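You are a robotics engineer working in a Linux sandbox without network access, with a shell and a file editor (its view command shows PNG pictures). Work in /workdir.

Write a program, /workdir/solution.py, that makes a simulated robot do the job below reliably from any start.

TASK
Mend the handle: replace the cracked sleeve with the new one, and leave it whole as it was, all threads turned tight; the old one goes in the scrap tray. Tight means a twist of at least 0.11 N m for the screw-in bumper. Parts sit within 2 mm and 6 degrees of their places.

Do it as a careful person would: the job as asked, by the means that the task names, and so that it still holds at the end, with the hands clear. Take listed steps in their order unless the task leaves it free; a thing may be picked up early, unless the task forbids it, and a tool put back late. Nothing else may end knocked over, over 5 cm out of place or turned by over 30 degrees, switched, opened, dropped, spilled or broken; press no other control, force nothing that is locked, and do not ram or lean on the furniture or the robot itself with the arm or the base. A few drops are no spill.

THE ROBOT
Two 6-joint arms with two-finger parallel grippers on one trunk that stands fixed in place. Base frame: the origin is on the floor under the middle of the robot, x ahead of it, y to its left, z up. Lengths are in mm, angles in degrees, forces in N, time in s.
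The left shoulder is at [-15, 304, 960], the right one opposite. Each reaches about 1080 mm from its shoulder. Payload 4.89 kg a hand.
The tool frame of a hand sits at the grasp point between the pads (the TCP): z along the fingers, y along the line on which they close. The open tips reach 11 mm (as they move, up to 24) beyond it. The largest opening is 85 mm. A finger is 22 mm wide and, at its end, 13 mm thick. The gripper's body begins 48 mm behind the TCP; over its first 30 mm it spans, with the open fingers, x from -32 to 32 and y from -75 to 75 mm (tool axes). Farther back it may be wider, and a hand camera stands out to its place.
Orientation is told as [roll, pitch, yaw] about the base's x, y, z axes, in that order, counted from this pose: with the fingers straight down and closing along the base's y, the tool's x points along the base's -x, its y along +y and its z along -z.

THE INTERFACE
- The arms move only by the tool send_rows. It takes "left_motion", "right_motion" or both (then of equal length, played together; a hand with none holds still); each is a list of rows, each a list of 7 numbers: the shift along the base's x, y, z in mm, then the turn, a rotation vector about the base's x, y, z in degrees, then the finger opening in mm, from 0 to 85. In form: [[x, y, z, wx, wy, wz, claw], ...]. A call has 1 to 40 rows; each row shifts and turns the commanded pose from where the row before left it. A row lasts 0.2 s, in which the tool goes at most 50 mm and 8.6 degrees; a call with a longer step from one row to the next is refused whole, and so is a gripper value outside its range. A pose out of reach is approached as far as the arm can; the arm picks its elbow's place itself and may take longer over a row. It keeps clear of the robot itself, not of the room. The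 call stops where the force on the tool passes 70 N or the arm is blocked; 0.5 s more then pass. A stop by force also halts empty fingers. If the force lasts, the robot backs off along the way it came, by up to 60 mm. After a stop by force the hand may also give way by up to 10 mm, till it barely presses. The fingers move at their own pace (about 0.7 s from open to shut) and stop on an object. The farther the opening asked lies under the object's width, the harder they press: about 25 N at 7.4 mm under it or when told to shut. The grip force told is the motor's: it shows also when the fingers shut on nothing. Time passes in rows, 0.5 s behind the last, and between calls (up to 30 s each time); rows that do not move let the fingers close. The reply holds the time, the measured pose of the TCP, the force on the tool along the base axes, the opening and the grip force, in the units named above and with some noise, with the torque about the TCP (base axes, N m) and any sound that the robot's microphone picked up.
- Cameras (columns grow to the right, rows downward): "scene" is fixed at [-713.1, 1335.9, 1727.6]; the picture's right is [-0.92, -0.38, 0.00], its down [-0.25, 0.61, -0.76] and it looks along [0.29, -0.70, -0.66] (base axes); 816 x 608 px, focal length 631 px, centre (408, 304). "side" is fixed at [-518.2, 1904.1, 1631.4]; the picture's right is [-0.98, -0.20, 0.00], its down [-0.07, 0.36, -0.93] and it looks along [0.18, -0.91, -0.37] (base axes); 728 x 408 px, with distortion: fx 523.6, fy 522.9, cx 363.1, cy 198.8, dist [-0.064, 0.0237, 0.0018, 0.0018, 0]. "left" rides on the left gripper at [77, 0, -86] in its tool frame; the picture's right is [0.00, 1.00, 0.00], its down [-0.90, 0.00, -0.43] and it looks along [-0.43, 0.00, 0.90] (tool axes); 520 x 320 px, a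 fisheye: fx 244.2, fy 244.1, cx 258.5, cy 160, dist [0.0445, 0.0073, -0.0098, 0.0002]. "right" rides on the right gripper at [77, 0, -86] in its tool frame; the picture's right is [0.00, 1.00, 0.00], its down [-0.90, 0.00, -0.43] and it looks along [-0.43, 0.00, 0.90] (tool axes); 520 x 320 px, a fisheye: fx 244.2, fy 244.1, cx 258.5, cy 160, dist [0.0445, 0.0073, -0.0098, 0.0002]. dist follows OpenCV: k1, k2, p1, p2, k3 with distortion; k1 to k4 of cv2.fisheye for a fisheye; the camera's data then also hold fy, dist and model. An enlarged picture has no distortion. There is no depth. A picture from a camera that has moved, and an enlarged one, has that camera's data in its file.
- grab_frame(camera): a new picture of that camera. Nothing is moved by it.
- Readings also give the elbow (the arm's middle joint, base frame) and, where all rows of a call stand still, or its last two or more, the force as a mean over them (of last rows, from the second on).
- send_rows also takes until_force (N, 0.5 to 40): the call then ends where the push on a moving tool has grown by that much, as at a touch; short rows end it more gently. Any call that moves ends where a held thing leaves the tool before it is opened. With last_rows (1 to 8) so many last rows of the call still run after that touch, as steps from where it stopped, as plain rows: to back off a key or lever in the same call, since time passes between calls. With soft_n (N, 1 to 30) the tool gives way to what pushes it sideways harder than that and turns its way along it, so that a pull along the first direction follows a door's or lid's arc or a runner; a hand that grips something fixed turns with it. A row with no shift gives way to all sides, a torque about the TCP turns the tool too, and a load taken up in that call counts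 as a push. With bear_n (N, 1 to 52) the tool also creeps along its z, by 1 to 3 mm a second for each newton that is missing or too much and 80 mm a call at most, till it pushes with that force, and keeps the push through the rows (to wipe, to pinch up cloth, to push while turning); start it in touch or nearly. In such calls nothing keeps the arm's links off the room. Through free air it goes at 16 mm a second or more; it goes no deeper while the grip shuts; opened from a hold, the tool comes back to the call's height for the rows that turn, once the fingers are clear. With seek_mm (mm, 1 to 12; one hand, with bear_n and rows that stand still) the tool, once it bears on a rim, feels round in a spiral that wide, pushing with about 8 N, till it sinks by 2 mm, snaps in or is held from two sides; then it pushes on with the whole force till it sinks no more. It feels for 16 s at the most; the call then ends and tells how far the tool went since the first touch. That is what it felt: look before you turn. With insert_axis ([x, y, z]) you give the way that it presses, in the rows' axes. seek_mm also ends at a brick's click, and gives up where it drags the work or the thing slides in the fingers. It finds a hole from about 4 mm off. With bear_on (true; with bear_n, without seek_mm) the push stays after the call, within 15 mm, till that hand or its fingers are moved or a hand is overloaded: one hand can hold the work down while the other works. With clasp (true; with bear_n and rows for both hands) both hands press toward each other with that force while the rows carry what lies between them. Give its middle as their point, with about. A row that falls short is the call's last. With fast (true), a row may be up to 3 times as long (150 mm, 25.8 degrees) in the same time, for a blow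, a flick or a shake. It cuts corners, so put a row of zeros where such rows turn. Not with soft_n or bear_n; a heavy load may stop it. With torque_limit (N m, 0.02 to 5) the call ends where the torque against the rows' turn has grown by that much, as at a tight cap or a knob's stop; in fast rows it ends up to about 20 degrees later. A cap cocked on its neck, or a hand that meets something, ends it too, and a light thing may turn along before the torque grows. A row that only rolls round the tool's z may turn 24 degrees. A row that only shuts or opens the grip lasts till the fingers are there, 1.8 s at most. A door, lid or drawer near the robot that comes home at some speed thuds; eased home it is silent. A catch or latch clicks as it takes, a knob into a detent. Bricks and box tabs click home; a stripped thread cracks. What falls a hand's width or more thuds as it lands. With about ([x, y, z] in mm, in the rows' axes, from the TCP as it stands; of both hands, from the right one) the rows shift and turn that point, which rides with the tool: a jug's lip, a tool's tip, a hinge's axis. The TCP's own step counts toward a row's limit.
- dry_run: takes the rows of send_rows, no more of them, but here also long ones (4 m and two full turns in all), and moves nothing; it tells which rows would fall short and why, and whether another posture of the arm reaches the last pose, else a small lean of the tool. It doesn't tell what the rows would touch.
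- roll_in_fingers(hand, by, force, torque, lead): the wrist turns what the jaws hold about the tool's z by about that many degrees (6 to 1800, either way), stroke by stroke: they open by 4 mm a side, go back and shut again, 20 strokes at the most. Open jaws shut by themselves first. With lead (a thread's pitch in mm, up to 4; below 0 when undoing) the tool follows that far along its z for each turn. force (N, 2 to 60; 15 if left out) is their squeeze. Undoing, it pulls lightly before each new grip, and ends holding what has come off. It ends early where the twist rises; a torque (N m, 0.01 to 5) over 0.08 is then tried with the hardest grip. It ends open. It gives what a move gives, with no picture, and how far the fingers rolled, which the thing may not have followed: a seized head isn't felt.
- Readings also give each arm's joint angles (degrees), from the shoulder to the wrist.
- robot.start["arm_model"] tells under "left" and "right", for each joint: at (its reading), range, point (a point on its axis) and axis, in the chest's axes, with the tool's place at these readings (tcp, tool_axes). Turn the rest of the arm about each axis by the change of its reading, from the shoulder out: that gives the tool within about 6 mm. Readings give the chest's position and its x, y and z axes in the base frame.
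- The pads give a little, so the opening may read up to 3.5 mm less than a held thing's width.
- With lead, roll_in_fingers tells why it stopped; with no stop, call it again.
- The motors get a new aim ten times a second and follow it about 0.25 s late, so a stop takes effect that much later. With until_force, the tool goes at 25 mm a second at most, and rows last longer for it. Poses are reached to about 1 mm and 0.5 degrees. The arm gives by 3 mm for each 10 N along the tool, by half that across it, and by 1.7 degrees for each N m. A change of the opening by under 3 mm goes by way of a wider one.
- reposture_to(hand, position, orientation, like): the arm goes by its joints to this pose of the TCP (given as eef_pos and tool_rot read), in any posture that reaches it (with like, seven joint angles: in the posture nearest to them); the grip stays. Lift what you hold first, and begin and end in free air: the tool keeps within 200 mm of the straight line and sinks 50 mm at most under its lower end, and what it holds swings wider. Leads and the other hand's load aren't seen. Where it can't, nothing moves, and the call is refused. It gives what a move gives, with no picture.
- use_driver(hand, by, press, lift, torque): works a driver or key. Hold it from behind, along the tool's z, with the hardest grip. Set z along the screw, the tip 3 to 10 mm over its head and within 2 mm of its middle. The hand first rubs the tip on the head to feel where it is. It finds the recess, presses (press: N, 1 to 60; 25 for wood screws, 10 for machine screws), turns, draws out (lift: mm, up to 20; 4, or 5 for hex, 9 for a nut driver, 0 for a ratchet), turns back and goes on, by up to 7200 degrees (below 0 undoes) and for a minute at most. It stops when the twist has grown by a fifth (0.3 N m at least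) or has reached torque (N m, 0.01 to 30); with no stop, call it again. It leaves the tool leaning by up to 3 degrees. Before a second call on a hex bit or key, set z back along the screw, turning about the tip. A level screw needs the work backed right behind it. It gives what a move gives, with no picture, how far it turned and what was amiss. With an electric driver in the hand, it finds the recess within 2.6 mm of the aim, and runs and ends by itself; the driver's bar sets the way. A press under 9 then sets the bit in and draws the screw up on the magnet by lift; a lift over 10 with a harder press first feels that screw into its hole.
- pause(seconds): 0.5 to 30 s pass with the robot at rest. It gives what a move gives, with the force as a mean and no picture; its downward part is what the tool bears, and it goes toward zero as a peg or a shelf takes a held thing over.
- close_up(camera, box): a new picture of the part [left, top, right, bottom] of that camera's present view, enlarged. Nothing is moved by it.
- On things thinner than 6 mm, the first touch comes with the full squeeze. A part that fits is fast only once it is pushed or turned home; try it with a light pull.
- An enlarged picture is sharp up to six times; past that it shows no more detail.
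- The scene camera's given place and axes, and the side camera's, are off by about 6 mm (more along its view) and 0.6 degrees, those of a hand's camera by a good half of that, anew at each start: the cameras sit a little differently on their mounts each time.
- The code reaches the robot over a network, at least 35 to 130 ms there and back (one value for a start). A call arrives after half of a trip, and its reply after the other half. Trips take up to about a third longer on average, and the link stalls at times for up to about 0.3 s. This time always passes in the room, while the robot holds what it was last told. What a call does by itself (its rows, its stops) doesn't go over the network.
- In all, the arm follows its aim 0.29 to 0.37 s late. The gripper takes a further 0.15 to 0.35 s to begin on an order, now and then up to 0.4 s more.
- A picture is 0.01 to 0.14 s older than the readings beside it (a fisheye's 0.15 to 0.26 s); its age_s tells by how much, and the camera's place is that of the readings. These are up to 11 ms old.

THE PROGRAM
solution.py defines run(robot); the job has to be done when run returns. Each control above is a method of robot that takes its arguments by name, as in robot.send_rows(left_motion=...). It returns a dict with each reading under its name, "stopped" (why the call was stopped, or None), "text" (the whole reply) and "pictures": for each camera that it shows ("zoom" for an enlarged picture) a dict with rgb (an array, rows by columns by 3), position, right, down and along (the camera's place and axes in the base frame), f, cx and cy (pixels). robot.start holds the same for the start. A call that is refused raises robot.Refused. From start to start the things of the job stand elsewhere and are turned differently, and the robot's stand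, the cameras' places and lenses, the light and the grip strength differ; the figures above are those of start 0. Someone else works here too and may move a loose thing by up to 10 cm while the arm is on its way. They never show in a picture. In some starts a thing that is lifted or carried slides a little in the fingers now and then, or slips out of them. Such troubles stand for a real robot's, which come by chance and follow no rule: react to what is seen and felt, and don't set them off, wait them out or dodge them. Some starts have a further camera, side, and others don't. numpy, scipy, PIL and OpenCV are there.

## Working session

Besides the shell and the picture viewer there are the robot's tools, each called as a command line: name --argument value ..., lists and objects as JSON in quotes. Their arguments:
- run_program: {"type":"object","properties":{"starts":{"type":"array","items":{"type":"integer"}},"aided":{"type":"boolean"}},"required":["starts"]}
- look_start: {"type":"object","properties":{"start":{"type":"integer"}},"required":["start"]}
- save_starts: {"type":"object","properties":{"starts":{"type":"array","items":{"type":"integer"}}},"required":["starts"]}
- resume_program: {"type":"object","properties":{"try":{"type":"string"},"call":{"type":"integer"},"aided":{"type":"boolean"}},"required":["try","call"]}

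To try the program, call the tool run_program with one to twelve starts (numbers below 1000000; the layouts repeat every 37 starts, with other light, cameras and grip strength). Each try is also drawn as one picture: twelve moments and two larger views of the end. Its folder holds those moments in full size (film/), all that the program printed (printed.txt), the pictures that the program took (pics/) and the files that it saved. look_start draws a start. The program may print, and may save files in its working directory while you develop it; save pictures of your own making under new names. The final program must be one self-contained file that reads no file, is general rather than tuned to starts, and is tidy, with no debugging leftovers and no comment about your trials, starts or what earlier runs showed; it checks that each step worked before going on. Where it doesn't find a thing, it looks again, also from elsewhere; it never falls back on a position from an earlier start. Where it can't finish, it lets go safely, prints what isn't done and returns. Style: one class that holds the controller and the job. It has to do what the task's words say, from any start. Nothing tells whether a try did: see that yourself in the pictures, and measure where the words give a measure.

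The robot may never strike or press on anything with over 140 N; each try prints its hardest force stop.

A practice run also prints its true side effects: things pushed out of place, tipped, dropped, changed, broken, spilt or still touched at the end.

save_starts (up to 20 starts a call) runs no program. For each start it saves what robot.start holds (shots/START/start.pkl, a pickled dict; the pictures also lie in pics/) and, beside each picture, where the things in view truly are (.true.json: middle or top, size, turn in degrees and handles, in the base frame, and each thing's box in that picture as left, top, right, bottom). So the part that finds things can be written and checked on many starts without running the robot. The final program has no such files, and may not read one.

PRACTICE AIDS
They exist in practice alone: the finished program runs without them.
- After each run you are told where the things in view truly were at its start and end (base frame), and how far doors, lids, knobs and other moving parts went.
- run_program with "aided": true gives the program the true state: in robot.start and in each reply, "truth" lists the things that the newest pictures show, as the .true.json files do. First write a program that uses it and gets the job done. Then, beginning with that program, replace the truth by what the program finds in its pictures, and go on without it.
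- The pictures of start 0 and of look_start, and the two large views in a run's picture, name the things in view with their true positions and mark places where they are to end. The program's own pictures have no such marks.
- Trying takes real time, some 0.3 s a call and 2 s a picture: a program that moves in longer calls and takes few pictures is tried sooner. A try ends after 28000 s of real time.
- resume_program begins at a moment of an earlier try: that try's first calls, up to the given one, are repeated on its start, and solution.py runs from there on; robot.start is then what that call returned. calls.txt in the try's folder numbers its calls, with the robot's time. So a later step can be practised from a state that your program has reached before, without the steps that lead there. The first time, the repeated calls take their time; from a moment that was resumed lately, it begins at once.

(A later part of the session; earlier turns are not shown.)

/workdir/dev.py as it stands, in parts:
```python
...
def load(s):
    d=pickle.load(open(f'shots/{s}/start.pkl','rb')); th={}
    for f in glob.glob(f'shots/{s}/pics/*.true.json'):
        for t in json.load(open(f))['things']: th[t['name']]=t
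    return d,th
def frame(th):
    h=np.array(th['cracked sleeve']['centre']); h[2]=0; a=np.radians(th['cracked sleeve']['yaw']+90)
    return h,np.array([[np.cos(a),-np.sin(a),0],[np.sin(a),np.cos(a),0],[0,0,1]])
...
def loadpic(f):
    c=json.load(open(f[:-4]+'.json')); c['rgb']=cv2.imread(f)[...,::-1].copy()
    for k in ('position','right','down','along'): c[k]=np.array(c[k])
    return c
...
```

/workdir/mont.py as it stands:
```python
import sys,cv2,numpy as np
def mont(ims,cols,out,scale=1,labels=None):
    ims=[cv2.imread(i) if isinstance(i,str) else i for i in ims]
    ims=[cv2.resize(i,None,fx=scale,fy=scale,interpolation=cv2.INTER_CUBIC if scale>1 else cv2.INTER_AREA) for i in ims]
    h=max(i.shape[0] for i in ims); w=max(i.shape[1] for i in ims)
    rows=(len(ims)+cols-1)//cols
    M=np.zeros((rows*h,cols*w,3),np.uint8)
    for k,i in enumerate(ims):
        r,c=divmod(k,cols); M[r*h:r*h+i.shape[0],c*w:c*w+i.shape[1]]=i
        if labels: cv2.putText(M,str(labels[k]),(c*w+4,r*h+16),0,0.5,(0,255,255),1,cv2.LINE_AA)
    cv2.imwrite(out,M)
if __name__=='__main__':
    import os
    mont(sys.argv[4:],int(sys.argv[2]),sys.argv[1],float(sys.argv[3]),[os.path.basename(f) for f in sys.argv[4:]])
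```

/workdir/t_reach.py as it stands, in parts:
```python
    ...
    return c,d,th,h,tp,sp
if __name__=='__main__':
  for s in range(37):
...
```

run_program --starts '[1,2,3,4,6,7,8,9,10,11,12,27]' --aided true

```text
start 1: the program ran to its end; ended at 455 s after 169 calls; force stops 0; side effects: none; picture: runs/015_start1/film.png
truly, at the start (base frame, mm): sleeve middle [852.0, 138.0, 772.0], turned -81.0 degrees; cream butt cap middle [844.0, 264.0, 872.0], turned -45.0 degrees; screw-in bumper middle [844.0, 264.0, 875.0], turned -45.0 degrees; cracked sleeve middle [844.0, 264.0, 818.0], turned -45.0 degrees; scrap tray top [964.0, 186.0, 744.0], turned -45.0 degrees; nickel joint pin middle [583.0, 341.0, 788.0], turned -45.0 degrees; cream joint collar middle [468.0, 455.0, 766.0], turned -45.0 degrees; black joint ring middle [506.0, 417.0, 760.0], turned -45.0 degrees; brass joint ring middle [544.0, 379.0, 760.0], turned -45.0 degrees; red joint protector middle [621.0, 303.0, 774.0], turned -45.0 degrees; joint parts board middle [525.0, 398.0, 755.0], turned -45.0 degrees; purple stitch ring middle [430.0, 494.0, 761.0], turned -45.0 degrees
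truly, at the end (base frame, mm): sleeve middle [844.0, 264.0, 818.0], turned -80.0 degrees; black stitch ring middle [844.0, 264.0, 853.0], turned -47.0 degrees; red trim ring middle [844.0, 264.0, 858.0], turned -48.0 degrees; cream butt cap middle [844.0, 264.0, 872.0], turned -50.0 degrees; screw-in bumper middle [844.0, 264.0, 875.0], turned 162.0 degrees; cracked sleeve middle [965.0, 186.0, 776.0], turned -45.0 degrees; scrap tray top [964.0, 186.0, 744.0], turned -45.0 degrees; scrap tray middle [964.0, 186.0, 754.0], turned -45.0 degrees; red joint protector middle [621.0, 303.0, 774.0], turned -45.0 degrees; handle leaflet middle [1104.0, 370.0, 873.0], turned -47.0 degrees; nickel joint pin middle [583.0, 341.0, 788.0], turned -45.0 degrees; brass joint ring middle [544.0, 379.0, 760.0], turned -45.0 degrees; joint parts board middle [525.0, 398.0, 755.0], turned -45.0 degrees; black joint ring middle [506.0, 417.0, 760.0], turned -45.0 degrees; pin joint leaflet middle [807.0, 701.0, 873.0], turned -45.0 degrees

start 2: the program ran to its end; ended at 0 s after 0 calls; force stops 0; side effects: none; picture: runs/015_start2/film.png
truly, at the start (base frame, mm): sleeve middle [926.0, -356.0, 772.0], turned 112.0 degrees; cream butt cap middle [783.0, -310.0, 872.0], turned -90.0 degrees; screw-in bumper middle [783.0, -310.0, 875.0], turned -90.0 degrees; cracked sleeve middle [783.0, -310.0, 818.0], turned -90.0 degrees; scrap tray top [697.0, -398.0, 744.0], turned -50.0 degrees
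truly, at the end (base frame, mm): sleeve middle [926.0, -356.0, 772.0], turned 112.0 degrees; cream butt cap middle [783.0, -310.0, 872.0], turned -90.0 degrees; screw-in bumper middle [783.0, -310.0, 875.0], turned -90.0 degrees; cracked sleeve middle [783.0, -310.0, 818.0], turned -90.0 degrees; scrap tray top [697.0, -398.0, 744.0], turned -50.0 degrees
unfinished no free way for the arm

start 3: the program ran to its end; ended at 389 s after 173 calls; force stops 0; side effects: none; picture: runs/015_start3/film.png
truly, at the start (base frame, mm): sleeve middle [981.0, 225.0, 772.0], turned -177.0 degrees; black stitch ring middle [808.0, 370.0, 853.0], turned -45.0 degrees; red trim ring middle [808.0, 370.0, 858.0], turned -45.0 degrees; cream butt cap middle [808.0, 370.0, 872.0], turned -45.0 degrees; screw-in bumper middle [808.0, 370.0, 875.0], turned -45.0 degrees; cracked sleeve middle [808.0, 370.0, 818.0], turned -45.0 degrees; scrap tray top [734.0, 211.0, 744.0], turned -133.0 degrees; nickel joint pin middle [547.0, 447.0, 788.0], turned -45.0 degrees; brass joint ring middle [509.0, 485.0, 760.0], turned -45.0 degrees; black joint ring middle [471.0, 523.0, 760.0], turned -45.0 degrees; cream joint collar middle [433.0, 561.0, 766.0], turned -45.0 degrees; red joint protector middle [585.0, 409.0, 774.0], turned -45.0 degrees; joint parts board middle [490.0, 504.0, 755.0], turned -45.0 degrees; purple stitch ring middle [395.0, 600.0, 761.0], turned -45.0 degrees; scrap tray middle [734.0, 211.0, 754.0], turned -133.0 degrees; pin joint leaflet middle [772.0, 807.0, 873.0], turned -45.0 degrees
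truly, at the end (base frame, mm): sleeve middle [808.0, 370.0, 818.0], turned -178.0 degrees; black stitch ring middle [808.0, 370.0, 853.0], turned -44.0 degrees; red trim ring middle [808.0, 370.0, 858.0], turned -44.0 degrees; cream butt cap middle [808.0, 370.0, 872.0], turned -45.0 degrees; screw-in bumper middle [808.0, 370.0, 875.0], turned 172.0 degrees; cracked sleeve middle [735.0, 212.0, 776.0], turned -44.0 degrees; scrap tray top [734.0, 211.0, 744.0], turned -133.0 degrees; scrap tray middle [734.0, 211.0, 754.0], turned -133.0 degrees; red joint protector middle [585.0, 409.0, 774.0], turned -45.0 degrees; nickel joint pin middle [547.0, 447.0, 788.0], turned -45.0 degrees; handle leaflet middle [1086.0, 501.0, 873.0], turned -46.0 degrees; brass joint ring middle [509.0, 485.0, 760.0], turned -45.0 degrees; joint parts board middle [490.0, 504.0, 755.0], turned -45.0 degrees; black joint ring middle [471.0, 523.0, 760.0], turned -45.0 degrees; pin joint leaflet middle [772.0, 807.0, 873.0], turned -45.0 degrees

start 4: the program ran to its end; ended at 408 s after 168 calls; force stops 0; side effects: none; picture: runs/015_start4/film.png
truly, at the start (base frame, mm): sleeve middle [906.0, 279.0, 772.0], turned 79.0 degrees; cream butt cap middle [808.0, 299.0, 872.0], turned -45.0 degrees; screw-in bumper middle [808.0, 299.0, 875.0], turned -45.0 degrees; cracked sleeve middle [808.0, 299.0, 818.0], turned -45.0 degrees; scrap tray top [701.0, 194.0, 744.0], turned 134.0 degrees; nickel joint pin middle [547.0, 376.0, 788.0], turned -45.0 degrees; cream joint collar middle [433.0, 491.0, 766.0], turned -45.0 degrees; black joint ring middle [471.0, 453.0, 760.0], turned -45.0 degrees; brass joint ring middle [509.0, 414.0, 760.0], turned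 -45.0 degrees; joint parts board middle [490.0, 433.0, 755.0], turned -45.0 degrees; red joint protector middle [585.0, 338.0, 774.0], turned -45.0 degrees; purple stitch ring middle [395.0, 529.0, 761.0], turned -45.0 degrees; blue chalk box middle [331.0, 628.0, 751.0], turned -37.0 degrees; green tip tin middle [398.0, 695.0, 748.0], turned -51.0 degrees
truly, at the end (base frame, mm): sleeve middle [808.0, 299.0, 818.0], turned 78.0 degrees; black stitch ring middle [809.0, 299.0, 853.0], turned -45.0 degrees; red trim ring middle [809.0, 299.0, 858.0], turned -44.0 degrees; cream butt cap middle [809.0, 299.0, 872.0], turned -44.0 degrees; screw-in bumper middle [808.0, 299.0, 875.0], turned 169.0 degrees; cracked sleeve middle [701.0, 194.0, 776.0], turned -44.0 degrees; scrap tray top [701.0, 194.0, 744.0], turned 134.0 degrees; scrap tray middle [701.0, 194.0, 754.0], turned 134.0 degrees; red joint protector middle [585.0, 338.0, 774.0], turned -45.0 degrees; nickel joint pin middle [547.0, 376.0, 788.0], turned -45.0 degrees; handle leaflet middle [1079.0, 428.0, 873.0], turned -44.0 degrees; brass joint ring middle [509.0, 414.0, 760.0], turned -45.0 degrees; joint parts board middle [490.0, 433.0, 755.0], turned -45.0 degrees; black joint ring middle [471.0, 453.0, 760.0], turned -45.0 degrees

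start 6: the program ran to its end; ended at 123 s after 62 calls; force stops 0; side effects: none; picture: runs/015_start6/film.png
truly, at the start (base frame, mm): sleeve middle [638.0, -435.0, 772.0], turned -123.0 degrees; cream butt cap middle [733.0, -360.0, 872.0], turned -90.0 degrees; screw-in bumper middle [733.0, -360.0, 875.0], turned -90.0 degrees; cracked sleeve middle [733.0, -360.0, 818.0], turned -90.0 degrees; scrap tray top [763.0, -500.0, 744.0], turned -90.0 degrees; nickel joint pin middle [603.0, -121.0, 788.0], turned -90.0 degrees; brass joint ring middle [603.0, -67.0, 760.0], turned -90.0 degrees; black joint ring middle [603.0, -13.0, 760.0], turned -90.0 degrees; cream joint collar middle [603.0, 41.0, 766.0], turned -90.0 degrees; red joint protector middle [603.0, -175.0, 774.0], turned -90.0 degrees; joint parts board middle [603.0, -40.0, 755.0], turned -90.0 degrees; purple stitch ring middle [603.0, 95.0, 761.0], turned -90.0 degrees
truly, at the end (base frame, mm): sleeve middle [638.0, -435.0, 772.0], turned -123.0 degrees; black stitch ring middle [733.0, -360.0, 853.0], turned -90.0 degrees; red trim ring middle [733.0, -360.0, 858.0], turned -92.0 degrees; cream butt cap middle [733.0, -360.0, 872.0], turned -89.0 degrees; screw-in bumper middle [733.0, -360.0, 884.0], turned 139.0 degrees; cracked sleeve middle [733.0, -360.0, 818.0], turned -90.0 degrees; scrap tray top [763.0, -500.0, 744.0], turned -90.0 degrees; scrap tray middle [763.0, -500.0, 754.0], turned -90.0 degrees; handle leaflet middle [987.0, -464.0, 873.0], turned -94.0 degrees; red joint protector middle [603.0, -175.0, 774.0], turned -90.0 degrees; nickel joint pin middle [603.0, -121.0, 788.0], turned -90.0 degrees; brass joint ring middle [603.0, -67.0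, 760.0], turned -90.0 degrees; black joint ring middle [603.0, -13.0, 760.0], turned -90.0 degrees; cream joint collar middle [603.0, 41.0, 766.0], turned -90.0 degrees; joint parts board middle [603.0, -40.0, 755.0], turned -90.0 degrees; purple stitch ring middle [603.0, 95.0, 761.0], turned -90.0 degrees
unfinished lost cream butt cap

start 7: the program ran to its end; ended at 154 s after 78 calls; force stops 0; side effects: none; picture: runs/015_start7/film.png
truly, at the start (base frame, mm): sleeve middle [1045.0, 297.0, 772.0], turned 123.0 degrees; cream butt cap middle [879.0, 299.0, 872.0], turned -45.0 degrees; screw-in bumper middle [879.0, 299.0, 875.0], turned -45.0 degrees; cracked sleeve middle [879.0, 299.0, 818.0], turned -45.0 degrees; scrap tray top [882.0, 76.0, 744.0], turned 120.0 degrees; cream joint collar middle [503.0, 491.0, 766.0], turned -45.0 degrees; black joint ring middle [542.0, 453.0, 760.0], turned -45.0 degrees; nickel joint pin middle [618.0, 376.0, 788.0], turned -45.0 degrees; purple stitch ring middle [465.0, 529.0, 761.0], turned -45.0 degrees; brass joint ring middle [580.0, 414.0, 760.0], turned -45.0 degrees; joint parts board middle [561.0, 433.0, 755.0], turned -45.0 degrees; red joint protector middle [656.0, 338.0, 774.0], turned -45.0 degrees; blue chalk box middle [402.0, 628.0, 751.0], turned -37.0 degrees
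truly, at the end (base frame, mm): sleeve middle [1045.0, 297.0, 772.0], turned 123.0 degrees; black stitch ring middle [773.0, 194.0, 743.0], turned -45.0 degrees; red trim ring middle [773.0, 194.0, 748.0], turned -45.0 degrees; cream butt cap middle [773.0, 194.0, 762.0], turned -45.0 degrees; screw-in bumper middle [772.0, 194.0, 766.0], turned -166.0 degrees; cracked sleeve middle [882.0, 76.0, 776.0], turned -44.0 degrees; scrap tray top [882.0, 76.0, 744.0], turned 120.0 degrees; scrap tray middle [882.0, 76.0, 754.0], turned 120.0 degrees; red joint protector middle [656.0, 338.0, 774.0], turned -45.0 degrees; nickel joint pin middle [618.0, 376.0, 788.0], turned -45.0 degrees; handle leaflet middle [1147.0, 433.0, 873.0], turned -45.0 degrees
unfinished no free way for the arm

start 8: the program ran to its end; ended at 125 s after 62 calls; force stops 0; side effects: none; picture: runs/015_start8/film.png
truly, at the start (base frame, mm): sleeve middle [757.0, 273.0, 772.0], turned 63.0 degrees; cream butt cap middle [879.0, 299.0, 872.0], turned -45.0 degrees; screw-in bumper middle [879.0, 299.0, 875.0], turned -45.0 degrees; cracked sleeve middle [879.0, 299.0, 818.0], turned -45.0 degrees; scrap tray top [924.0, 128.0, 744.0], turned -164.0 degrees; nickel joint pin middle [618.0, 376.0, 788.0], turned -45.0 degrees; black joint ring middle [542.0, 453.0, 760.0], turned -45.0 degrees; cream joint collar middle [503.0, 491.0, 766.0], turned -45.0 degrees; brass joint ring middle [580.0, 414.0, 760.0], turned -45.0 degrees; joint parts board middle [561.0, 433.0, 755.0], turned -45.0 degrees; red joint protector middle [656.0, 338.0, 774.0], turned -45.0 degrees; purple stitch ring middle [465.0, 529.0, 761.0], turned -45.0 degrees; blue chalk box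 middle [402.0, 628.0, 751.0], turned -37.0 degrees; green tip tin middle [469.0, 695.0, 748.0], turned -51.0 degrees; pin joint leaflet middle [843.0, 737.0, 873.0], turned -45.0 degrees
truly, at the end (base frame, mm): sleeve middle [757.0, 273.0, 772.0], turned 63.0 degrees; black stitch ring middle [879.0, 299.0, 853.0], turned -45.0 degrees; red trim ring middle [879.0, 299.0, 858.0], turned -45.0 degrees; cream butt cap middle [879.0, 299.0, 872.0], turned -45.0 degrees; screw-in bumper middle [879.0, 299.0, 884.0], turned -166.0 degrees; cracked sleeve middle [879.0, 299.0, 818.0], turned -45.0 degrees; scrap tray top [924.0, 128.0, 744.0], turned -164.0 degrees; scrap tray middle [924.0, 128.0, 754.0], turned -164.0 degrees; handle leaflet middle [1151.0, 415.0, 873.0], turned -47.0 degrees; red joint protector middle [656.0, 338.0, 774.0], turned -45.0 degrees; nickel joint pin middle [618.0, 376.0, 788.0], turned -45.0 degrees; brass joint ring middle [580.0, 414.0, 760.0], turned -45.0 degrees
unfinished lost cream butt cap

start 9: the program ran to its end; ended at 410 s after 169 calls; force stops 0; side effects: none; picture: runs/015_start9/film.png
truly, at the start (base frame, mm): sleeve middle [742.0, 187.0, 772.0], turned 163.0 degrees; black stitch ring middle [773.0, 334.0, 853.0], turned -45.0 degrees; cream butt cap middle [773.0, 334.0, 872.0], turned -45.0 degrees; screw-in bumper middle [773.0, 334.0, 875.0], turned -45.0 degrees; cracked sleeve middle [773.0, 334.0, 818.0], turned -45.0 degrees; scrap tray top [868.0, 226.0, 744.0], turned -17.0 degrees; nickel joint pin middle [512.0, 412.0, 788.0], turned -45.0 degrees; pin joint leaflet middle [737.0, 772.0, 873.0], turned -45.0 degrees; brass joint ring middle [474.0, 450.0, 760.0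], turned -45.0 degrees; black joint ring middle [436.0, 488.0, 760.0], turned -45.0 degrees; red joint protector middle [550.0, 373.0, 774.0], turned -45.0 degrees; cream joint collar middle [397.0, 526.0, 766.0], turned -45.0 degrees; joint parts board middle [455.0, 469.0, 755.0], turned -45.0 degrees; purple stitch ring middle [359.0, 564.0, 761.0], turned -45.0 degrees
truly, at the end (base frame, mm): sleeve middle [773.0, 334.0, 818.0], turned 166.0 degrees; black stitch ring middle [773.0, 334.0, 853.0], turned -42.0 degrees; red trim ring middle [773.0, 334.0, 858.0], turned -43.0 degrees; cream butt cap middle [773.0, 334.0, 872.0], turned -44.0 degrees; screw-in bumper middle [773.0, 334.0, 875.0], turned 168.0 degrees; cracked sleeve middle [868.0, 226.0, 776.0], turned -43.0 degrees; scrap tray top [868.0, 226.0, 744.0], turned -17.0 degrees; scrap tray middle [868.0, 226.0, 754.0], turned -17.0 degrees; red joint protector middle [550.0, 373.0, 774.0], turned -45.0 degrees; nickel joint pin middle [512.0, 412.0, 788.0], turned -45.0 degrees; handle leaflet middle [1053.0, 457.0, 873.0], turned -45.0 degrees; brass joint ring middle [474.0, 450.0, 760.0], turned -45.0 degrees; joint parts board middle [455.0, 469.0, 755.0], turned -45.0 degrees; black joint ring middle [436.0, 488.0, 760.0], turned -45.0 degrees; pin joint leaflet middle [737.0, 772.0, 873.0], turned -45.0 degrees

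start 10: the program ran to its end; ended at 415 s after 171 calls; force stops 0; side effects: none; picture: runs/015_start10/film.png
truly, at the start (base frame, mm): sleeve middle [804.0, 224.0, 772.0], turned 87.0 degrees; black stitch ring middle [808.0, 370.0, 853.0], turned -45.0 degrees; cream butt cap middle [808.0, 370.0, 872.0], turned -45.0 degrees; screw-in bumper middle [808.0, 370.0, 875.0], turned -45.0 degrees; cracked sleeve middle [808.0, 370.0, 818.0], turned -45.0 degrees; scrap tray top [928.0, 292.0, 744.0], turned -45.0 degrees; nickel joint pin middle [547.0, 447.0, 788.0], turned -45.0 degrees; cream joint collar middle [433.0, 561.0, 766.0], turned -45.0 degrees; black joint ring middle [471.0, 523.0, 760.0], turned -45.0 degrees; brass joint ring middle [509.0, 485.0, 760.0], turned -45.0 degrees; purple stitch ring middle [395.0, 600.0, 761.0], turned -45.0 degrees; joint parts board middle [490.0, 504.0, 755.0], turned -45.0 degrees; red joint protector middle [585.0, 409.0, 774.0], turned -45.0 degrees; blue chalk box middle [331.0, 699.0, 751.0], turned -37.0 degrees; green tip tin middle [398.0, 766.0, 748.0], turned -51.0 degrees; pin joint leaflet middle [772.0, 807.0, 873.0], turned -45.0 degrees
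truly, at the end (base frame, mm): sleeve middle [808.0, 370.0, 818.0], turned 84.0 degrees; black stitch ring middle [809.0, 370.0, 853.0], turned -43.0 degrees; red trim ring middle [808.0, 370.0, 858.0], turned -44.0 degrees; cream butt cap middle [808.0, 370.0, 872.0], turned -44.0 degrees; screw-in bumper middle [808.0, 370.0, 875.0], turned 170.0 degrees; cracked sleeve middle [928.0, 292.0, 776.0], turned -44.0 degrees; scrap tray top [928.0, 292.0, 744.0], turned -45.0 degrees; scrap tray middle [928.0, 292.0, 754.0], turned -45.0 degrees; red joint protector middle [585.0, 409.0, 774.0], turned -45.0 degrees; handle leaflet middle [1076.0, 485.0, 873.0], turned -44.0 degrees; nickel joint pin middle [547.0, 447.0, 788.0], turned -45.0 degrees; brass joint ring middle [509.0, 485.0, 760.0], turned -45.0 degrees; joint parts board middle [490.0, 504.0, 755.0], turned -45.0 degrees; black joint ring middle [471.0, 523.0, 760.0], turned -45.0 degrees; pin joint leaflet middle [772.0, 807.0, 873.0], turned -45.0 degrees

start 11: the program ran to its end; ended at 149 s after 82 calls; force stops 0; side effects: butt cracked was dropped, not set down; picture: runs/015_start11/film.png
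truly, at the start (base frame, mm): sleeve middle [757.0, 166.0, 772.0], turned -109.0 degrees; cream butt cap middle [808.0, 370.0, 872.0], turned -45.0 degrees; screw-in bumper middle [808.0, 370.0, 875.0], turned -45.0 degrees; cracked sleeve middle [808.0, 370.0, 818.0], turned -45.0 degrees; scrap tray top [928.0, 292.0, 744.0], turned -45.0 degrees; nickel joint pin middle [547.0, 447.0, 788.0], turned -45.0 degrees; red joint protector middle [585.0, 409.0, 774.0], turned -45.0 degrees; brass joint ring middle [509.0, 485.0, 760.0], turned -45.0 degrees; black joint ring middle [471.0, 523.0, 760.0], turned -45.0 degrees; cream joint collar middle [433.0, 562.0, 766.0], turned -45.0 degrees; joint parts board middle [490.0, 504.0, 755.0], turned -45.0 degrees
truly, at the end (base frame, mm): sleeve middle [757.0, 166.0, 772.0], turned -109.0 degrees; cream butt cap middle [703.0, 264.0, 762.0], turned -44.0 degrees; screw-in bumper middle [703.0, 264.0, 766.0], turned -164.0 degrees; cracked sleeve middle [809.0, 242.0, 756.0], turned -132.0 degrees; scrap tray top [928.0, 292.0, 744.0], turned -45.0 degrees; scrap tray middle [928.0, 292.0, 754.0], turned -45.0 degrees; handle leaflet middle [1080.0, 494.0, 873.0], turned -47.0 degrees; red joint protector middle [585.0, 409.0, 774.0], turned -45.0 degrees; nickel joint pin middle [547.0, 447.0, 788.0], turned -45.0 degrees; brass joint ring middle [509.0, 485.0, 760.0], turned -45.0 degrees
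unfinished lost cracked sleeve

start 12: the program ran to its end; ended at 379 s after 164 calls; force stops 0; side effects: none; picture: runs/015_start12/film.png
truly, at the start (base frame, mm): sleeve middle [813.0, -305.0, 772.0], turned -171.0 degrees; black stitch ring middle [683.0, -360.0, 853.0], turned -90.0 degrees; cream butt cap middle [683.0, -360.0, 872.0], turned -90.0 degrees; screw-in bumper middle [683.0, -360.0, 875.0], turned -90.0 degrees; cracked sleeve middle [683.0, -360.0, 818.0], turned -90.0 degrees; scrap tray top [521.0, -456.0, 744.0], turned 161.0 degrees; nickel joint pin middle [553.0, -121.0, 788.0], turned -90.0 degrees; black joint ring middle [553.0, -13.0, 760.0], turned -90.0 degrees; brass joint ring middle [553.0, -67.0, 760.0], turned -90.0 degrees; cream joint collar middle [553.0, 41.0, 766.0], turned -90.0 degrees; red joint protector middle [553.0, -175.0, 774.0], turned -90.0 degrees; joint parts board middle [553.0, -40.0, 755.0], turned -90.0 degrees; purple stitch ring middle [553.0, 95.0, 761.0], turned -90.0 degrees; scrap tray middle [521.0, -456.0, 754.0], turned 161.0 degrees; blue chalk box middle [578.0, 210.0, 751.0], turned -82.0 degrees; green tip tin middle [673.0, 210.0, 748.0], turned -96.0 degrees
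truly, at the end (base frame, mm): sleeve middle [683.0, -360.0, 818.0], turned -170.0 degrees; black stitch ring middle [683.0, -360.0, 853.0], turned -89.0 degrees; red trim ring middle [683.0, -360.0, 858.0], turned -89.0 degrees; cream butt cap middle [683.0, -360.0, 872.0], turned -89.0 degrees; screw-in bumper middle [683.0, -360.0, 875.0], turned 117.0 degrees; cracked sleeve middle [521.0, -456.0, 776.0], turned -91.0 degrees; scrap tray top [521.0, -456.0, 744.0], turned 161.0 degrees; scrap tray middle [521.0, -456.0, 754.0], turned 161.0 degrees; red joint protector middle [553.0, -175.0, 774.0], turned -90.0 degrees; handle leaflet middle [955.0, -459.0, 873.0], turned -90.0 degrees; nickel joint pin middle [553.0, -121.0, 788.0], turned -90.0 degrees; black joint ring middle [553.0, -13.0, 760.0], turned -90.0 degrees; brass joint ring middle [553.0, -67.0, 760.0], turned -90.0 degrees; cream joint collar middle [553.0, 41.0, 766.0], turned -90.0 degrees; joint parts board middle [553.0, -40.0, 755.0], turned -90.0 degrees; purple stitch ring middle [553.0, 95.0, 761.0], turned -90.0 degrees

start 27: the program ran to its end; ended at 0 s after 0 calls; force stops 0; side effects: none; picture: runs/015_start27/film.png
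truly, at the start (base frame, mm): sleeve middle [599.0, -501.0, 772.0], turned -175.0 degrees; black stitch ring middle [733.0, -360.0, 853.0], turned -90.0 degrees; cream butt cap middle [733.0, -360.0, 872.0], turned -90.0 degrees; screw-in bumper middle [733.0, -360.0, 875.0], turned -90.0 degrees; cracked sleeve middle [733.0, -360.0, 818.0], turned -90.0 degrees; scrap tray top [583.0, -367.0, 744.0], turned 111.0 degrees; nickel joint pin middle [603.0, -121.0, 788.0], turned -90.0 degrees; black joint ring middle [603.0, -13.0, 760.0], turned -90.0 degrees; brass joint ring middle [603.0, -67.0, 760.0], turned -90.0 degrees; cream joint collar middle [603.0, 41.0, 766.0], turned -90.0 degrees; red joint protector middle [603.0, -175.0, 774.0], turned -90.0 degrees; joint parts board middle [603.0, -40.0, 755.0], turned -90.0 degrees; purple stitch ring middle [603.0, 95.0, 761.0], turned -90.0 degrees; scrap tray middle [583.0, -367.0, 754.0], turned 111.0 degrees; blue chalk box middle [628.0, 210.0, 751.0], turned -82.0 degrees
truly, at the end (base frame, mm): sleeve middle [599.0, -501.0, 772.0], turned -175.0 degrees; black stitch ring middle [733.0, -360.0, 853.0], turned -90.0 degrees; cream butt cap middle [733.0, -360.0, 872.0], turned -90.0 degrees; screw-in bumper middle [733.0, -360.0, 875.0], turned -90.0 degrees; cracked sleeve middle [733.0, -360.0, 818.0], turned -90.0 degrees; scrap tray top [583.0, -367.0, 744.0], turned 111.0 degrees; nickel joint pin middle [603.0, -121.0, 788.0], turned -90.0 degrees; black joint ring middle [603.0, -13.0, 760.0], turned -90.0 degrees; brass joint ring middle [603.0, -67.0, 760.0], turned -90.0 degrees; cream joint collar middle [603.0, 41.0, 766.0], turned -90.0 degrees; red joint protector middle [603.0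, -175.0, 774.0], turned -90.0 degrees; joint parts board middle [603.0, -40.0, 755.0], turned -90.0 degrees; purple stitch ring middle [603.0, 95.0, 761.0], turned -90.0 degrees; scrap tray middle [583.0, -367.0, 754.0], turned 111.0 degrees; blue chalk box middle [628.0, 210.0, 751.0], turned -82.0 degrees
unfinished no free way for the arm
```

```bash
cd /workdir; for s in 1 2 3 4 6 7 8 9 10 11 12 27; do echo "== $s $(grep -c leant runs/015_start$s/log.jsonl)"; python3 showlog.py 015_start$s XXX | grep -v -e parked -e assembled | cut -c1-260; done
```

```text
== 1 0
  # 163 tight 7 169.0 875.0 | 0.12 170.0 o the torque asked for  | 0.16 170.0 o the torque asked for  | 0.2 170.0 o the torque asked for  | 0.3 170.0 o the torque asked for  | 0.45 162.0 o the torque asked for 
== 2 0
== 3 0
  # 70 SLID old lift cracked sleeve [-2.0, 0.6, -1.8] 1
  # 167 tight 7 176.0 875.0 | 0.12 179.0 o the torque asked for  | 0.16 178.0 o the torque asked for  | 0.2 176.0 o the torque asked for  | 0.3 174.0 o the torque asked for  | 0.45 172.0 o the torque asked for 
== 4 0
  # 162 tight 7 179.0 875.0 | 0.12 176.0 o the torque asked for  | 0.16 174.0 o the torque asked for  | 0.2 172.0 o the torque asked for  | 0.3 169.0 o the torque asked for  | 0.45 169.0 o the torque asked for 
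== 6 0
  # 54 TROUBLE stack gripped lost cream butt cap None tcp [1.0, -1.0, 180.0] 25.5 9.7
  # 62   now sleeve[-95, -75, 32]/0 cracked[0, 0, 78]/0 black[0, 0, 113]/0 red[0, 0, 118]/0 cream[0, 0, 132]/0 screw-in[0, 0, 144]/0
== 7 0
== 8 0
  # 54 TROUBLE stack gripped lost cream butt cap None tcp [-1.0, 1.0, 180.0] 25.6 10.8
  # 62   now sleeve[-105, 68, 32]/0 cracked[0, 0, 78]/0 black[0, 0, 113]/0 red[0, 0, 118]/0 cream[0, 0, 132]/0 screw-in[0, 0, 144]/0
== 9 0
  # 163 tight 7 175.0 875.0 | 0.12 174.0 o the torque asked for  | 0.16 173.0 o the torque asked for  | 0.2 173.0 o the torque asked for  | 0.3 167.0 o the torque asked for  | 0.45 168.0 o the torque asked for 
== 10 0
  # 71 SLID old lift cracked sleeve [0.6, -2.3, -1.5] 0
  # 165 tight 7 179.0 875.0 | 0.12 179.0 o the torque asked for  | 0.16 179.0 o the torque asked for  | 0.2 178.0 o the torque asked for  | 0.3 174.0 o the torque asked for  | 0.45 170.0 - 
== 11 0
  # 58 SLID park cream butt cap [0.3, 1.3, 2.3] 0
  # 72 SLID old lift cracked sleeve [-0.0, 0.2, 24.9] 1
  # 74 TROUBLE to tray lost cracked sleeve stopped in row 5 (left hand): the held thing left the tool; the commanded pose is now the measured one tcp [16.0, -75.0, 195.0] 22.1 0.0
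  # 82   now sleeve[-180, -108, 32]/0 cracked[-90, -91, 16]/90 black[-149, -1, 3]/0 red[-149, -1, 8]/0 cream[-149, -1, 22]/0 screw-in[-149, -1, 26]/0
== 12 0
  # 158 tight 7 120.0 875.0 | 0.12 120.0 o the torque asked for  | 0.16 119.0 o the torque asked for  | 0.2 118.0 o the torque asked for  | 0.3 118.0 o the torque asked for  | 0.45 117.0 o the torque asked for 
== 27 0
```

```bash
cd /workdir
cat > data.py <<'E'
import json,glob,os,numpy as np,cv2
from dev import *
from scipy.spatial.transform import Rotation
def frames(run,pat=None,kind=None):
    import re
    L=[json.loads(l) for l in open(f'runs/{run}/log.jsonl')]; L=[l for l in L if 'call' in l]
    hand='left' if any('left_motion' in l.get('args',{}) for l in L) else 'right'
    files=sorted((f for f in glob.glob(f'runs/{run}/pics/*.png') if not os.path.basename(f).startswith('000')),key=lambda f:int(os.path.basename(f).split('_')[0]))
    truth={};k=0;out=[];st=None
    for l in L:
        truth={**truth,**l['truth']}
        if hand+'_eef_pos' in l: st=l
        if l['call'] in('grab_frame','close_up'):
            f=files[k];k+=1
            if pat and not re.search(pat,l['tag']): continue
            if kind and (kind=='zoom')!=(l['call']=='close_up'): continue
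            out.append(dict(run=run,file=f,pic=loadpic(f),tag=l['tag'],zoom=l['call']=='close_up',truth=truth,state=st,hand=hand,n=l['n'],gap=st[hand+'_finger_gap'],tcp=np.array(st[hand+'_eef_pos']),axes=Rotation.from_euler('xyz',st[hand+'_tool_rot'],degrees=True).as_matrix()@np.diag([-1,1,-1.])))
    return out
def bgr(p): return p['rgb'][...,::-1].copy()
E
python3 - <<'E'
from data import *
F=[frames('015_start%d'%s,'^overview')[0] for s in (1,3,4,6,7,8,9,10,12)]
mont([bgr(f['pic']) for f in F],3,'v/a.png')
F=frames('015_start9',kind='zoom')+frames('015_start12',kind='zoom')[-6:]
mont([bgr(f['pic']) for f in F],6,'v/b.png',0.5,[f['tag'] for f in F]); print({k:v for k,v in F[0]['pic'].items() if k!='rgb'})
E
```

```text
{'position': array([ 694.7,  326.1, 1006.6]), 'right': array([-0.0797,  0.9968,  0.0044]), 'down': array([0.8996, 0.0699, 0.4312]), 'along': array([ 0.4295,  0.0383, -0.9022]), 'f': 925.8, 'cx': 249.4, 'cy': 193.6, 'age_s': 0.223}
```

View /workdir/v/a.png

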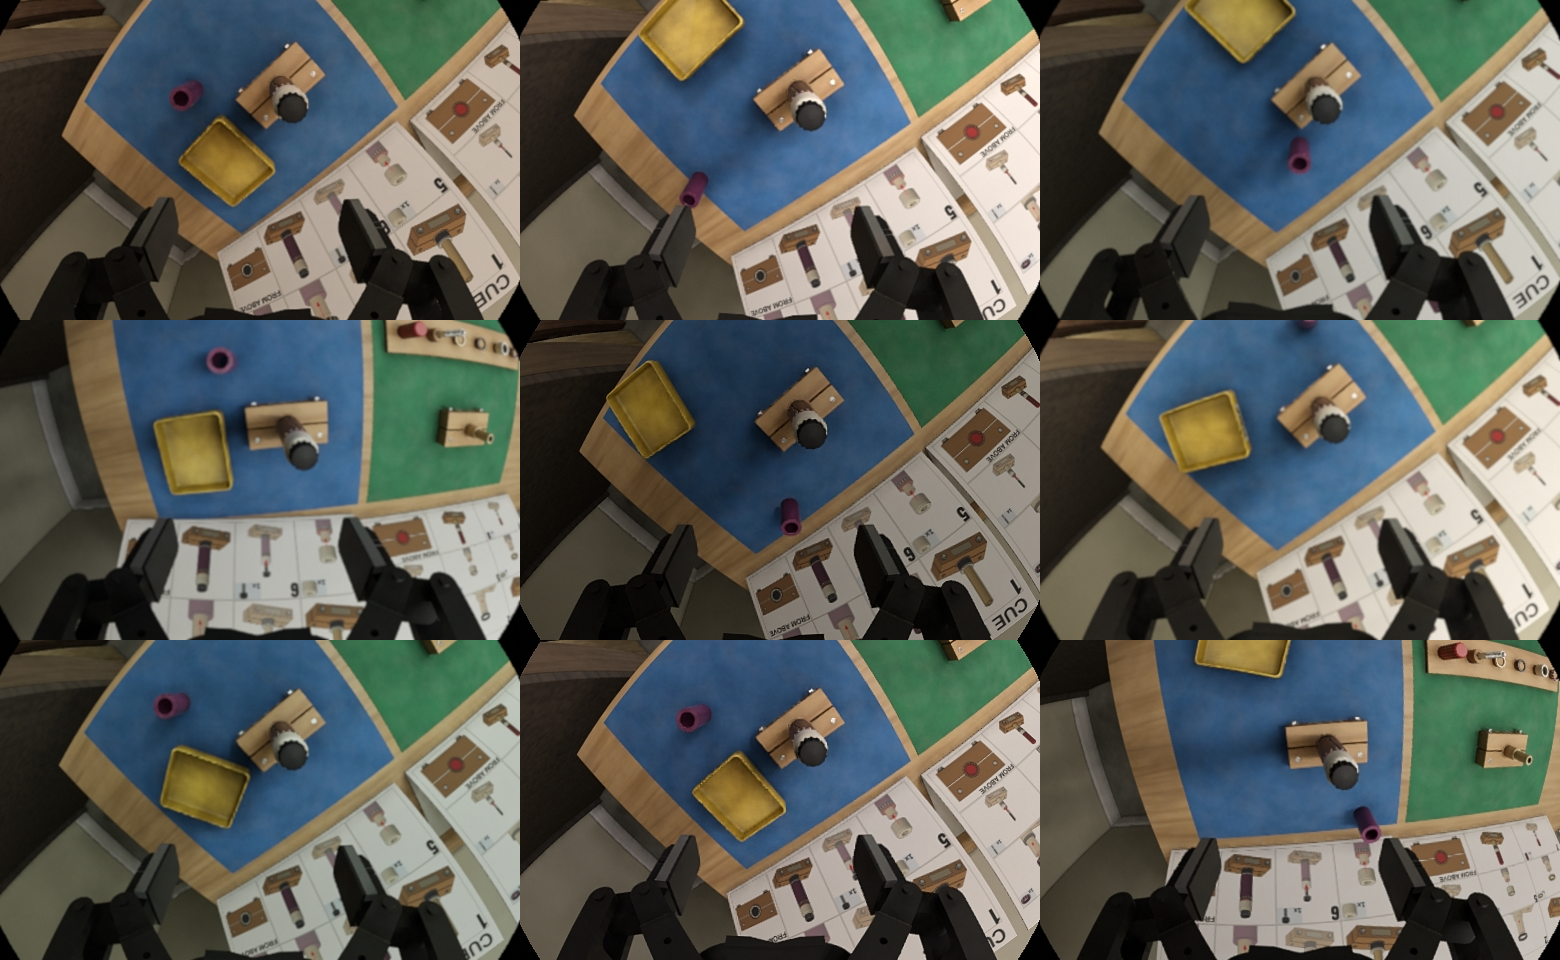

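View /workdir/v/b.png

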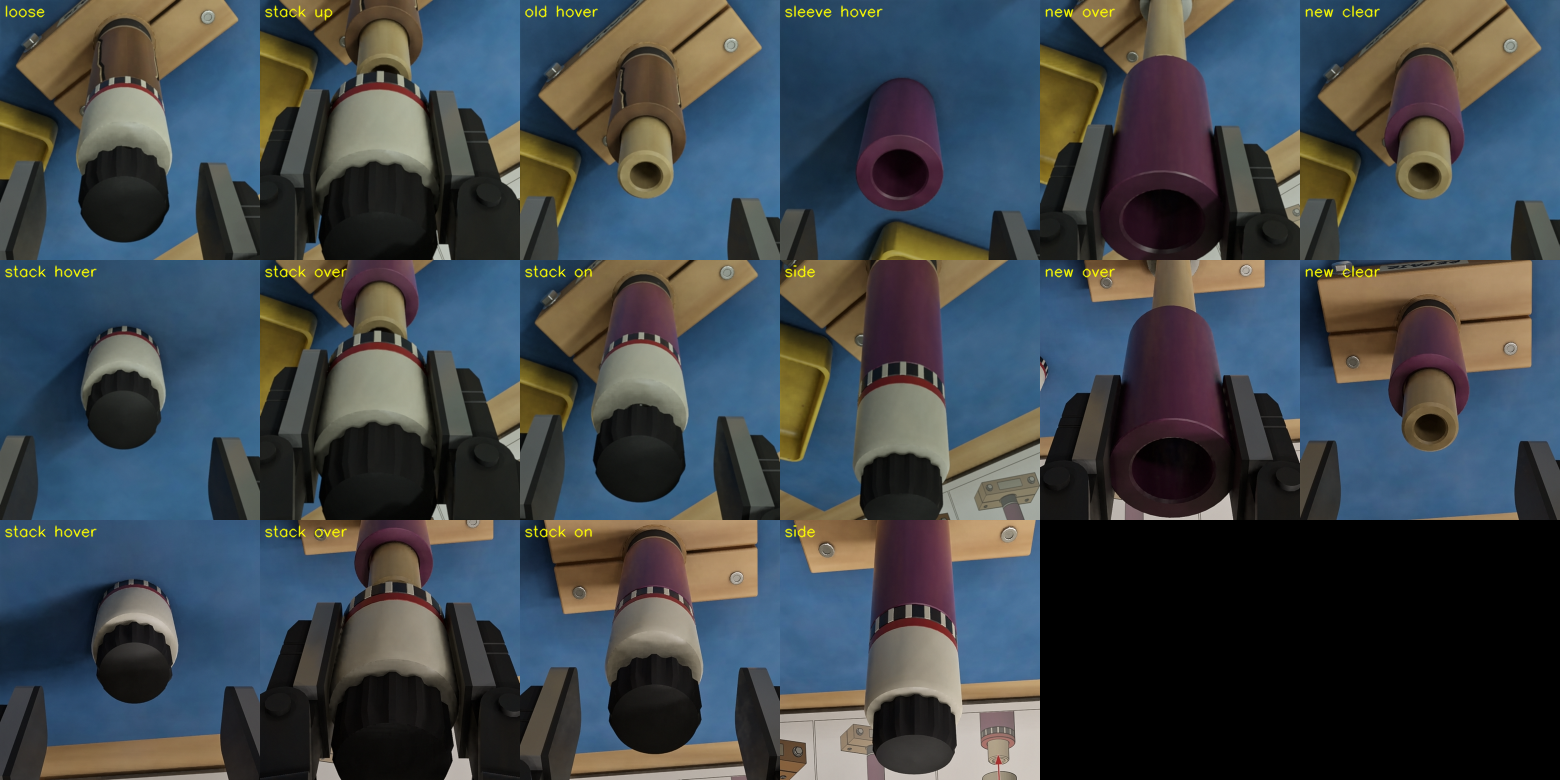

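```bash
cd /workdir
cat > vis0.py <<'E'
import numpy as np,cv2
from scipy.spatial.transform import Rotation
def turn(yaw,tilt):
    angles=np.stack(np.broadcast_arrays(-np.asarray(tilt,float),np.asarray(yaw,float)),-1)
    return Rotation.from_euler('yz',angles,degrees=True).as_matrix()
def pixel_rays(p):
    h,w=p['rgb'].shape[:2]; uv=np.stack(np.meshgrid(np.arange(w),np.arange(h)),-1).reshape(-1,1,2).astype(float)
    xy=(uv[:,0]-[p['cx'],p['cy']])/[p['f'],p.get('fy',p['f'])]
    if p.get('model')=='fisheye':
        k=p['dist']; t=np.linspace(0,1.4,200); r=np.linalg.norm(xy,axis=1)+1e-9
        a=np.interp(r,t*np.polyval([*k[::-1],1],t*t),t); xy=xy*(np.tan(a)/r)[:,None]
    elif p.get('dist') is not None: xy=cv2.undistortPoints(xy[:,None],np.eye(3),np.array(p['dist']))[:,0]
    d=np.c_[xy,np.ones(len(xy))]@np.array([p['right'],p['down'],p['along']])
    return (d/np.linalg.norm(d,axis=1)[:,None])
def cast1(solids,pos,R,origin,rays):
    o=(origin-pos)@R; d=rays@R; best=np.full(len(d),1e9); lab=np.full(len(d),-1)
    def slab(k,a,b):
        t1,t2=(a-o[k])/d[:,k],(b-o[k])/d[:,k]; return np.minimum(t1,t2),np.maximum(t1,t2)
    def rnd(r):
        A=d[:,0]**2+d[:,1]**2; m=-(d[:,:2]@o[:2])/A; q=m*m-(o[0]**2+o[1]**2-r*r)/A; w=np.sign(q)*np.sqrt(abs(q)); return m-w,m+w
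    for i,s in enumerate(solids):
        if len(s)==3: sp=[slab(k,s[1][k],s[2][k]) for k in range(3)]
        else: sp=[slab(2,s[1],s[2]),rnd(s[3])]
        a=np.max([x[0] for x in sp],0); b=np.min([x[1] for x in sp],0); inner=np.zeros(len(d),bool)
        if len(s)==5 and s[4]:
            i1,i2=rnd(s[4]); inner=(i1<a)&(a<i2); a=np.where(inner,i2,a)
        hit=(a<b)&(a>0)&(a<best); best[hit]=a[hit]; lab[hit]=np.where(inner[hit],100+i,i)
    return best,lab
E
cat > label.py <<'E'
# label pixels by truth (eroded) -> colour samples
from data import *; from vis0 import *; import pickle,sys
NAMES=['mat','green','wood','yellow','purple','brown','cream','red','black','stitch','bore','tenon','other']
SH={'sleeve':[('purple',-32,32,15.5,9.5)],'cracked sleeve':[('brown',-32,32,15.5,9.5)],'black stitch ring':[('stitch',-3,3,15.5,9.5)],'red trim ring':[('red',-2,2,15.5,9.5)],'cream butt cap':[('cream',-12,10,15.5,5.7),('cream',10,13,13.5,5.7)],'screw-in bumper':[('black',10,25,12.8,0),('other',-26,10,4,0)]}
def scene(f,h,Rb):
    T=f['truth']; items=[([('mat',(-222,-242,-1),(155,120,0)),('green',(-222,136,-1),(155,240,0)),('wood',(-235,-338,-20),(178,240,-0.5)),('wood',(-30,-56,0),(30,56,30)),('other',30,46,15.5,0),('tenon',46,139,9,4)],h,Rb)]
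    for n,sh in SH.items():
        if n in T: items.append((sh if T[n]['tilt']<10 else [('other',-45,45,45,0)],np.array(T[n]['centre']),np.eye(3)))
    t=T['scrap tray']; p=np.array(t.get('centre',t.get('top'))); p[2]=740
    items.append(([('yellow',(-49,-59,0),(49,59,4))]+[('yellow',lo,hi) for lo,hi in(((-50,-60,0),(-47,60,28)),((47,-60,0),(50,60,28)),((-50,-60,0),(50,-57,28)),((-50,57,0),(50,60,28)))],p,turn(t['yaw'],0)))
    g=f['gap']/2; items.append(([('other',(-14,g,-30),(14,g+18,25)),('other',(-14,-g-18,-30),(14,-g,25)),('other',(-24,g,-60),(24,95,0)),('other',(-24,-95,-60),(24,-g,0)),('other',(-36,-95,-84),(36,95,-42))],f['tcp'],f['axes']))
    return items
def labels(f,h,Rb,origin,rays):
    best=np.full(len(rays),1e9); L=np.full(len(rays),NAMES.index('other'))
    for sh,p,R in scene(f,h,Rb):
        t,l=cast1(sh,p,R,origin,rays); ids=np.array([NAMES.index(s[0]) for s in sh]); m=t<best
        best[m]=t[m]; L[m]=np.where(l[m]>=100,NAMES.index('bore'),ids[l[m]%100])
    return L,best
def bench(run):
    d,th=load(int(run.split('start')[1])%37); h,R=frame(th); h[2]=740; return h,R
def feat(rgb): 
    l=np.log(rgb.astype(float)+6); return np.stack([l[...,0]-l[...,1],l[...,2]-l[...,1],l.mean(-1)],-1)
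if __name__=='__main__':
  rng=np.random.default_rng(0); S=[]
  for run in ['015_start%d'%s for s in(1,3,4,6,7,8,9,10,11,12)]+['013_start0','014_start5']:
    h,Rb=bench(run); mats=[]
    for k,f in enumerate(frames(run)):
        p=f['pic']; H,W=p['rgb'].shape[:2]; st=2; rays=pixel_rays(p).reshape(H,W,3)[::st,::st]; sh=rays.shape[:2]
        L,t=labels(f,h,Rb,p['position'],rays.reshape(-1,3)); L=L.reshape(sh); img=cv2.blur(p['rgb'],(2,2))[::st,::st]; e=int(p['f']*4.5/150/st)*2+1
        for c in range(len(NAMES)-1):
            m=cv2.erode((L==c).astype(np.uint8),np.ones((e,e)) if NAMES[c] not in('red','stitch') else np.ones((1,1)))>0; ix=np.flatnonzero(m)
            if len(ix): ix=rng.choice(ix,min(len(ix),150),replace=False); S+=[(run,k,c,f['zoom'],img.reshape(-1,3)[ix])]
            if c==0 and len(ix)>100: mats.append(np.median(img[m],0))
    mats=np.array(mats); print(run,'mat',np.median(mats,0),'lum range',np.percentile(mats[:,2],[0,25,75,100]),'chroma sd',feat(mats).std(0).round(3))
  pickle.dump(S,open('samples.pkl','wb'))
E
python3 label.py; cat > t3.py <<'E'
from label import *
S=pickle.load(open('samples.pkl','rb')); ref={}
for r in {s[0] for s in S}: ref[r]=np.median(feat(np.concatenate([s[4] for s in S if s[0]==r and s[2]==0])),0)
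print('ref sd',np.std(list(ref.values()),0).round(2),np.mean(list(ref.values()),0).round(2))
cols=[(255,100,0),(0,200,0),(100,170,220),(0,255,255),(255,0,200),(20,70,140),(255,255,255),(0,0,255),(120,120,120),None,(90,40,90),(150,220,255)]
ims=[np.zeros((500,600,3),np.uint8) for _ in range(2)]
for c,n in enumerate(NAMES[:-1]):
    X=np.concatenate([feat(s[4])-ref[s[0]] for s in S if s[2]==c]); print(n,len(X),[np.percentile(X[:,k],[5,50,95]).round(2).tolist() for k in range(3)])
    if cols[c] is None or n=='red': continue
    for x in X[np.random.permutation(len(X))[:2500]]:
        cv2.circle(ims[0],(int(100+x[0]*250),int(80-x[1]*220)),1,cols[c]); cv2.circle(ims[1],(int(100+x[0]*250),int(160-x[2]*140)),1,cols[c])
mont(ims,2,'v/a.png')
E
python3 t3.py
```

```text
015_start1 mat [ 52.   80.5 108. ] lum range [ 90.   105.   118.75 146.  ] chroma sd [0.014 0.012 0.115]
015_start3 mat [ 63.  97. 136.] lum range [103.   128.   151.75 170.  ] chroma sd [0.01  0.013 0.12 ]
015_start4 mat [ 50.  84. 118.] lum range [ 88.  109.  136.5 156. ] chroma sd [0.012 0.013 0.15 ]
015_start6 mat [ 53.5  89.5 126.5] lum range [115.  124.5 130.  151. ] chroma sd [0.012 0.009 0.069]
015_start7 mat [38. 62. 88.] lum range [ 79.  83.  96. 109.] chroma sd [0.013 0.007 0.09 ]
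015_start8 mat [ 58.   92.  123.5] lum range [117.   120.75 126.   136.  ] chroma sd [0.013 0.005 0.04 ]
015_start9 mat [ 49.5  84.5 116.5] lum range [ 99.   109.75 127.5  147.  ] chroma sd [0.013 0.009 0.108]
015_start10 mat [ 50.5  78.5 112. ] lum range [ 99.   105.   120.25 141.  ] chroma sd [0.013 0.014 0.098]
015_start11 mat [ 51.  83. 116.] lum range [103.  111.5 124.5 153. ] chroma sd [0.01  0.014 0.106]
015_start12 mat [ 53.  85. 118.] lum range [ 86.   110.25 125.   148.  ] chroma sd [0.013 0.013 0.112]
013_start0 mat [ 62.  98. 138.] lum range [104.  127.5 145.  162. ] chroma sd [0.017 0.016 0.108]
014_start5 mat [35. 61. 85.] lum range [68.   79.25 87.   95.  ] chroma sd [0.013 0.007 0.093]
ref sd [0.04 0.02 0.14] [-0.44  0.31  4.45]
mat 47550 [[-0.06, 0.0, 0.07], [-0.03, 0.0, 0.04], [-0.38, 0.0, 0.26]]
green 32608 [[-0.19, -0.13, 0.62], [-0.7, -0.65, -0.59], [-0.6, 0.05, 0.26]]
wood 45602 [[0.57, 0.66, 0.74], [-0.77, -0.69, -0.54], [-0.27, 0.23, 0.55]]
yellow 32034 [[0.58, 0.64, 0.71], [-1.43, -1.16, -0.91], [-0.46, 0.07, 0.37]]
purple 15421 [[0.78, 0.98, 1.12], [-0.16, 0.0, 0.18], [-0.91, -0.37, 0.0]]
brown 13320 [[0.67, 0.76, 0.83], [-0.88, -0.65, -0.49], [-1.01, -0.41, -0.1]]
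cream 19449 [[0.46, 0.48, 0.53], [-0.49, -0.43, -0.39], [-0.16, 0.51, 0.72]]
red 13345 [[0.03, 0.53, 1.33], [-0.54, -0.37, 0.02], [-1.05, -0.12, 0.67]]
black 20100 [[0.43, 0.46, 0.51], [-0.42, -0.36, -0.31], [-1.47, -0.88, -0.3]]
stitch 15747 [[0.02, 0.56, 1.23], [-0.66, -0.36, 0.03], [-1.08, -0.24, 0.56]]
bore 1555 [[0.66, 1.21, 1.48], [-1.23, 0.14, 0.32], [-2.21, -1.66, -1.07]]
tenon 8007 [[0.55, 0.59, 0.65], [-0.72, -0.65, -0.56], [-0.59, 0.31, 0.52]]
```

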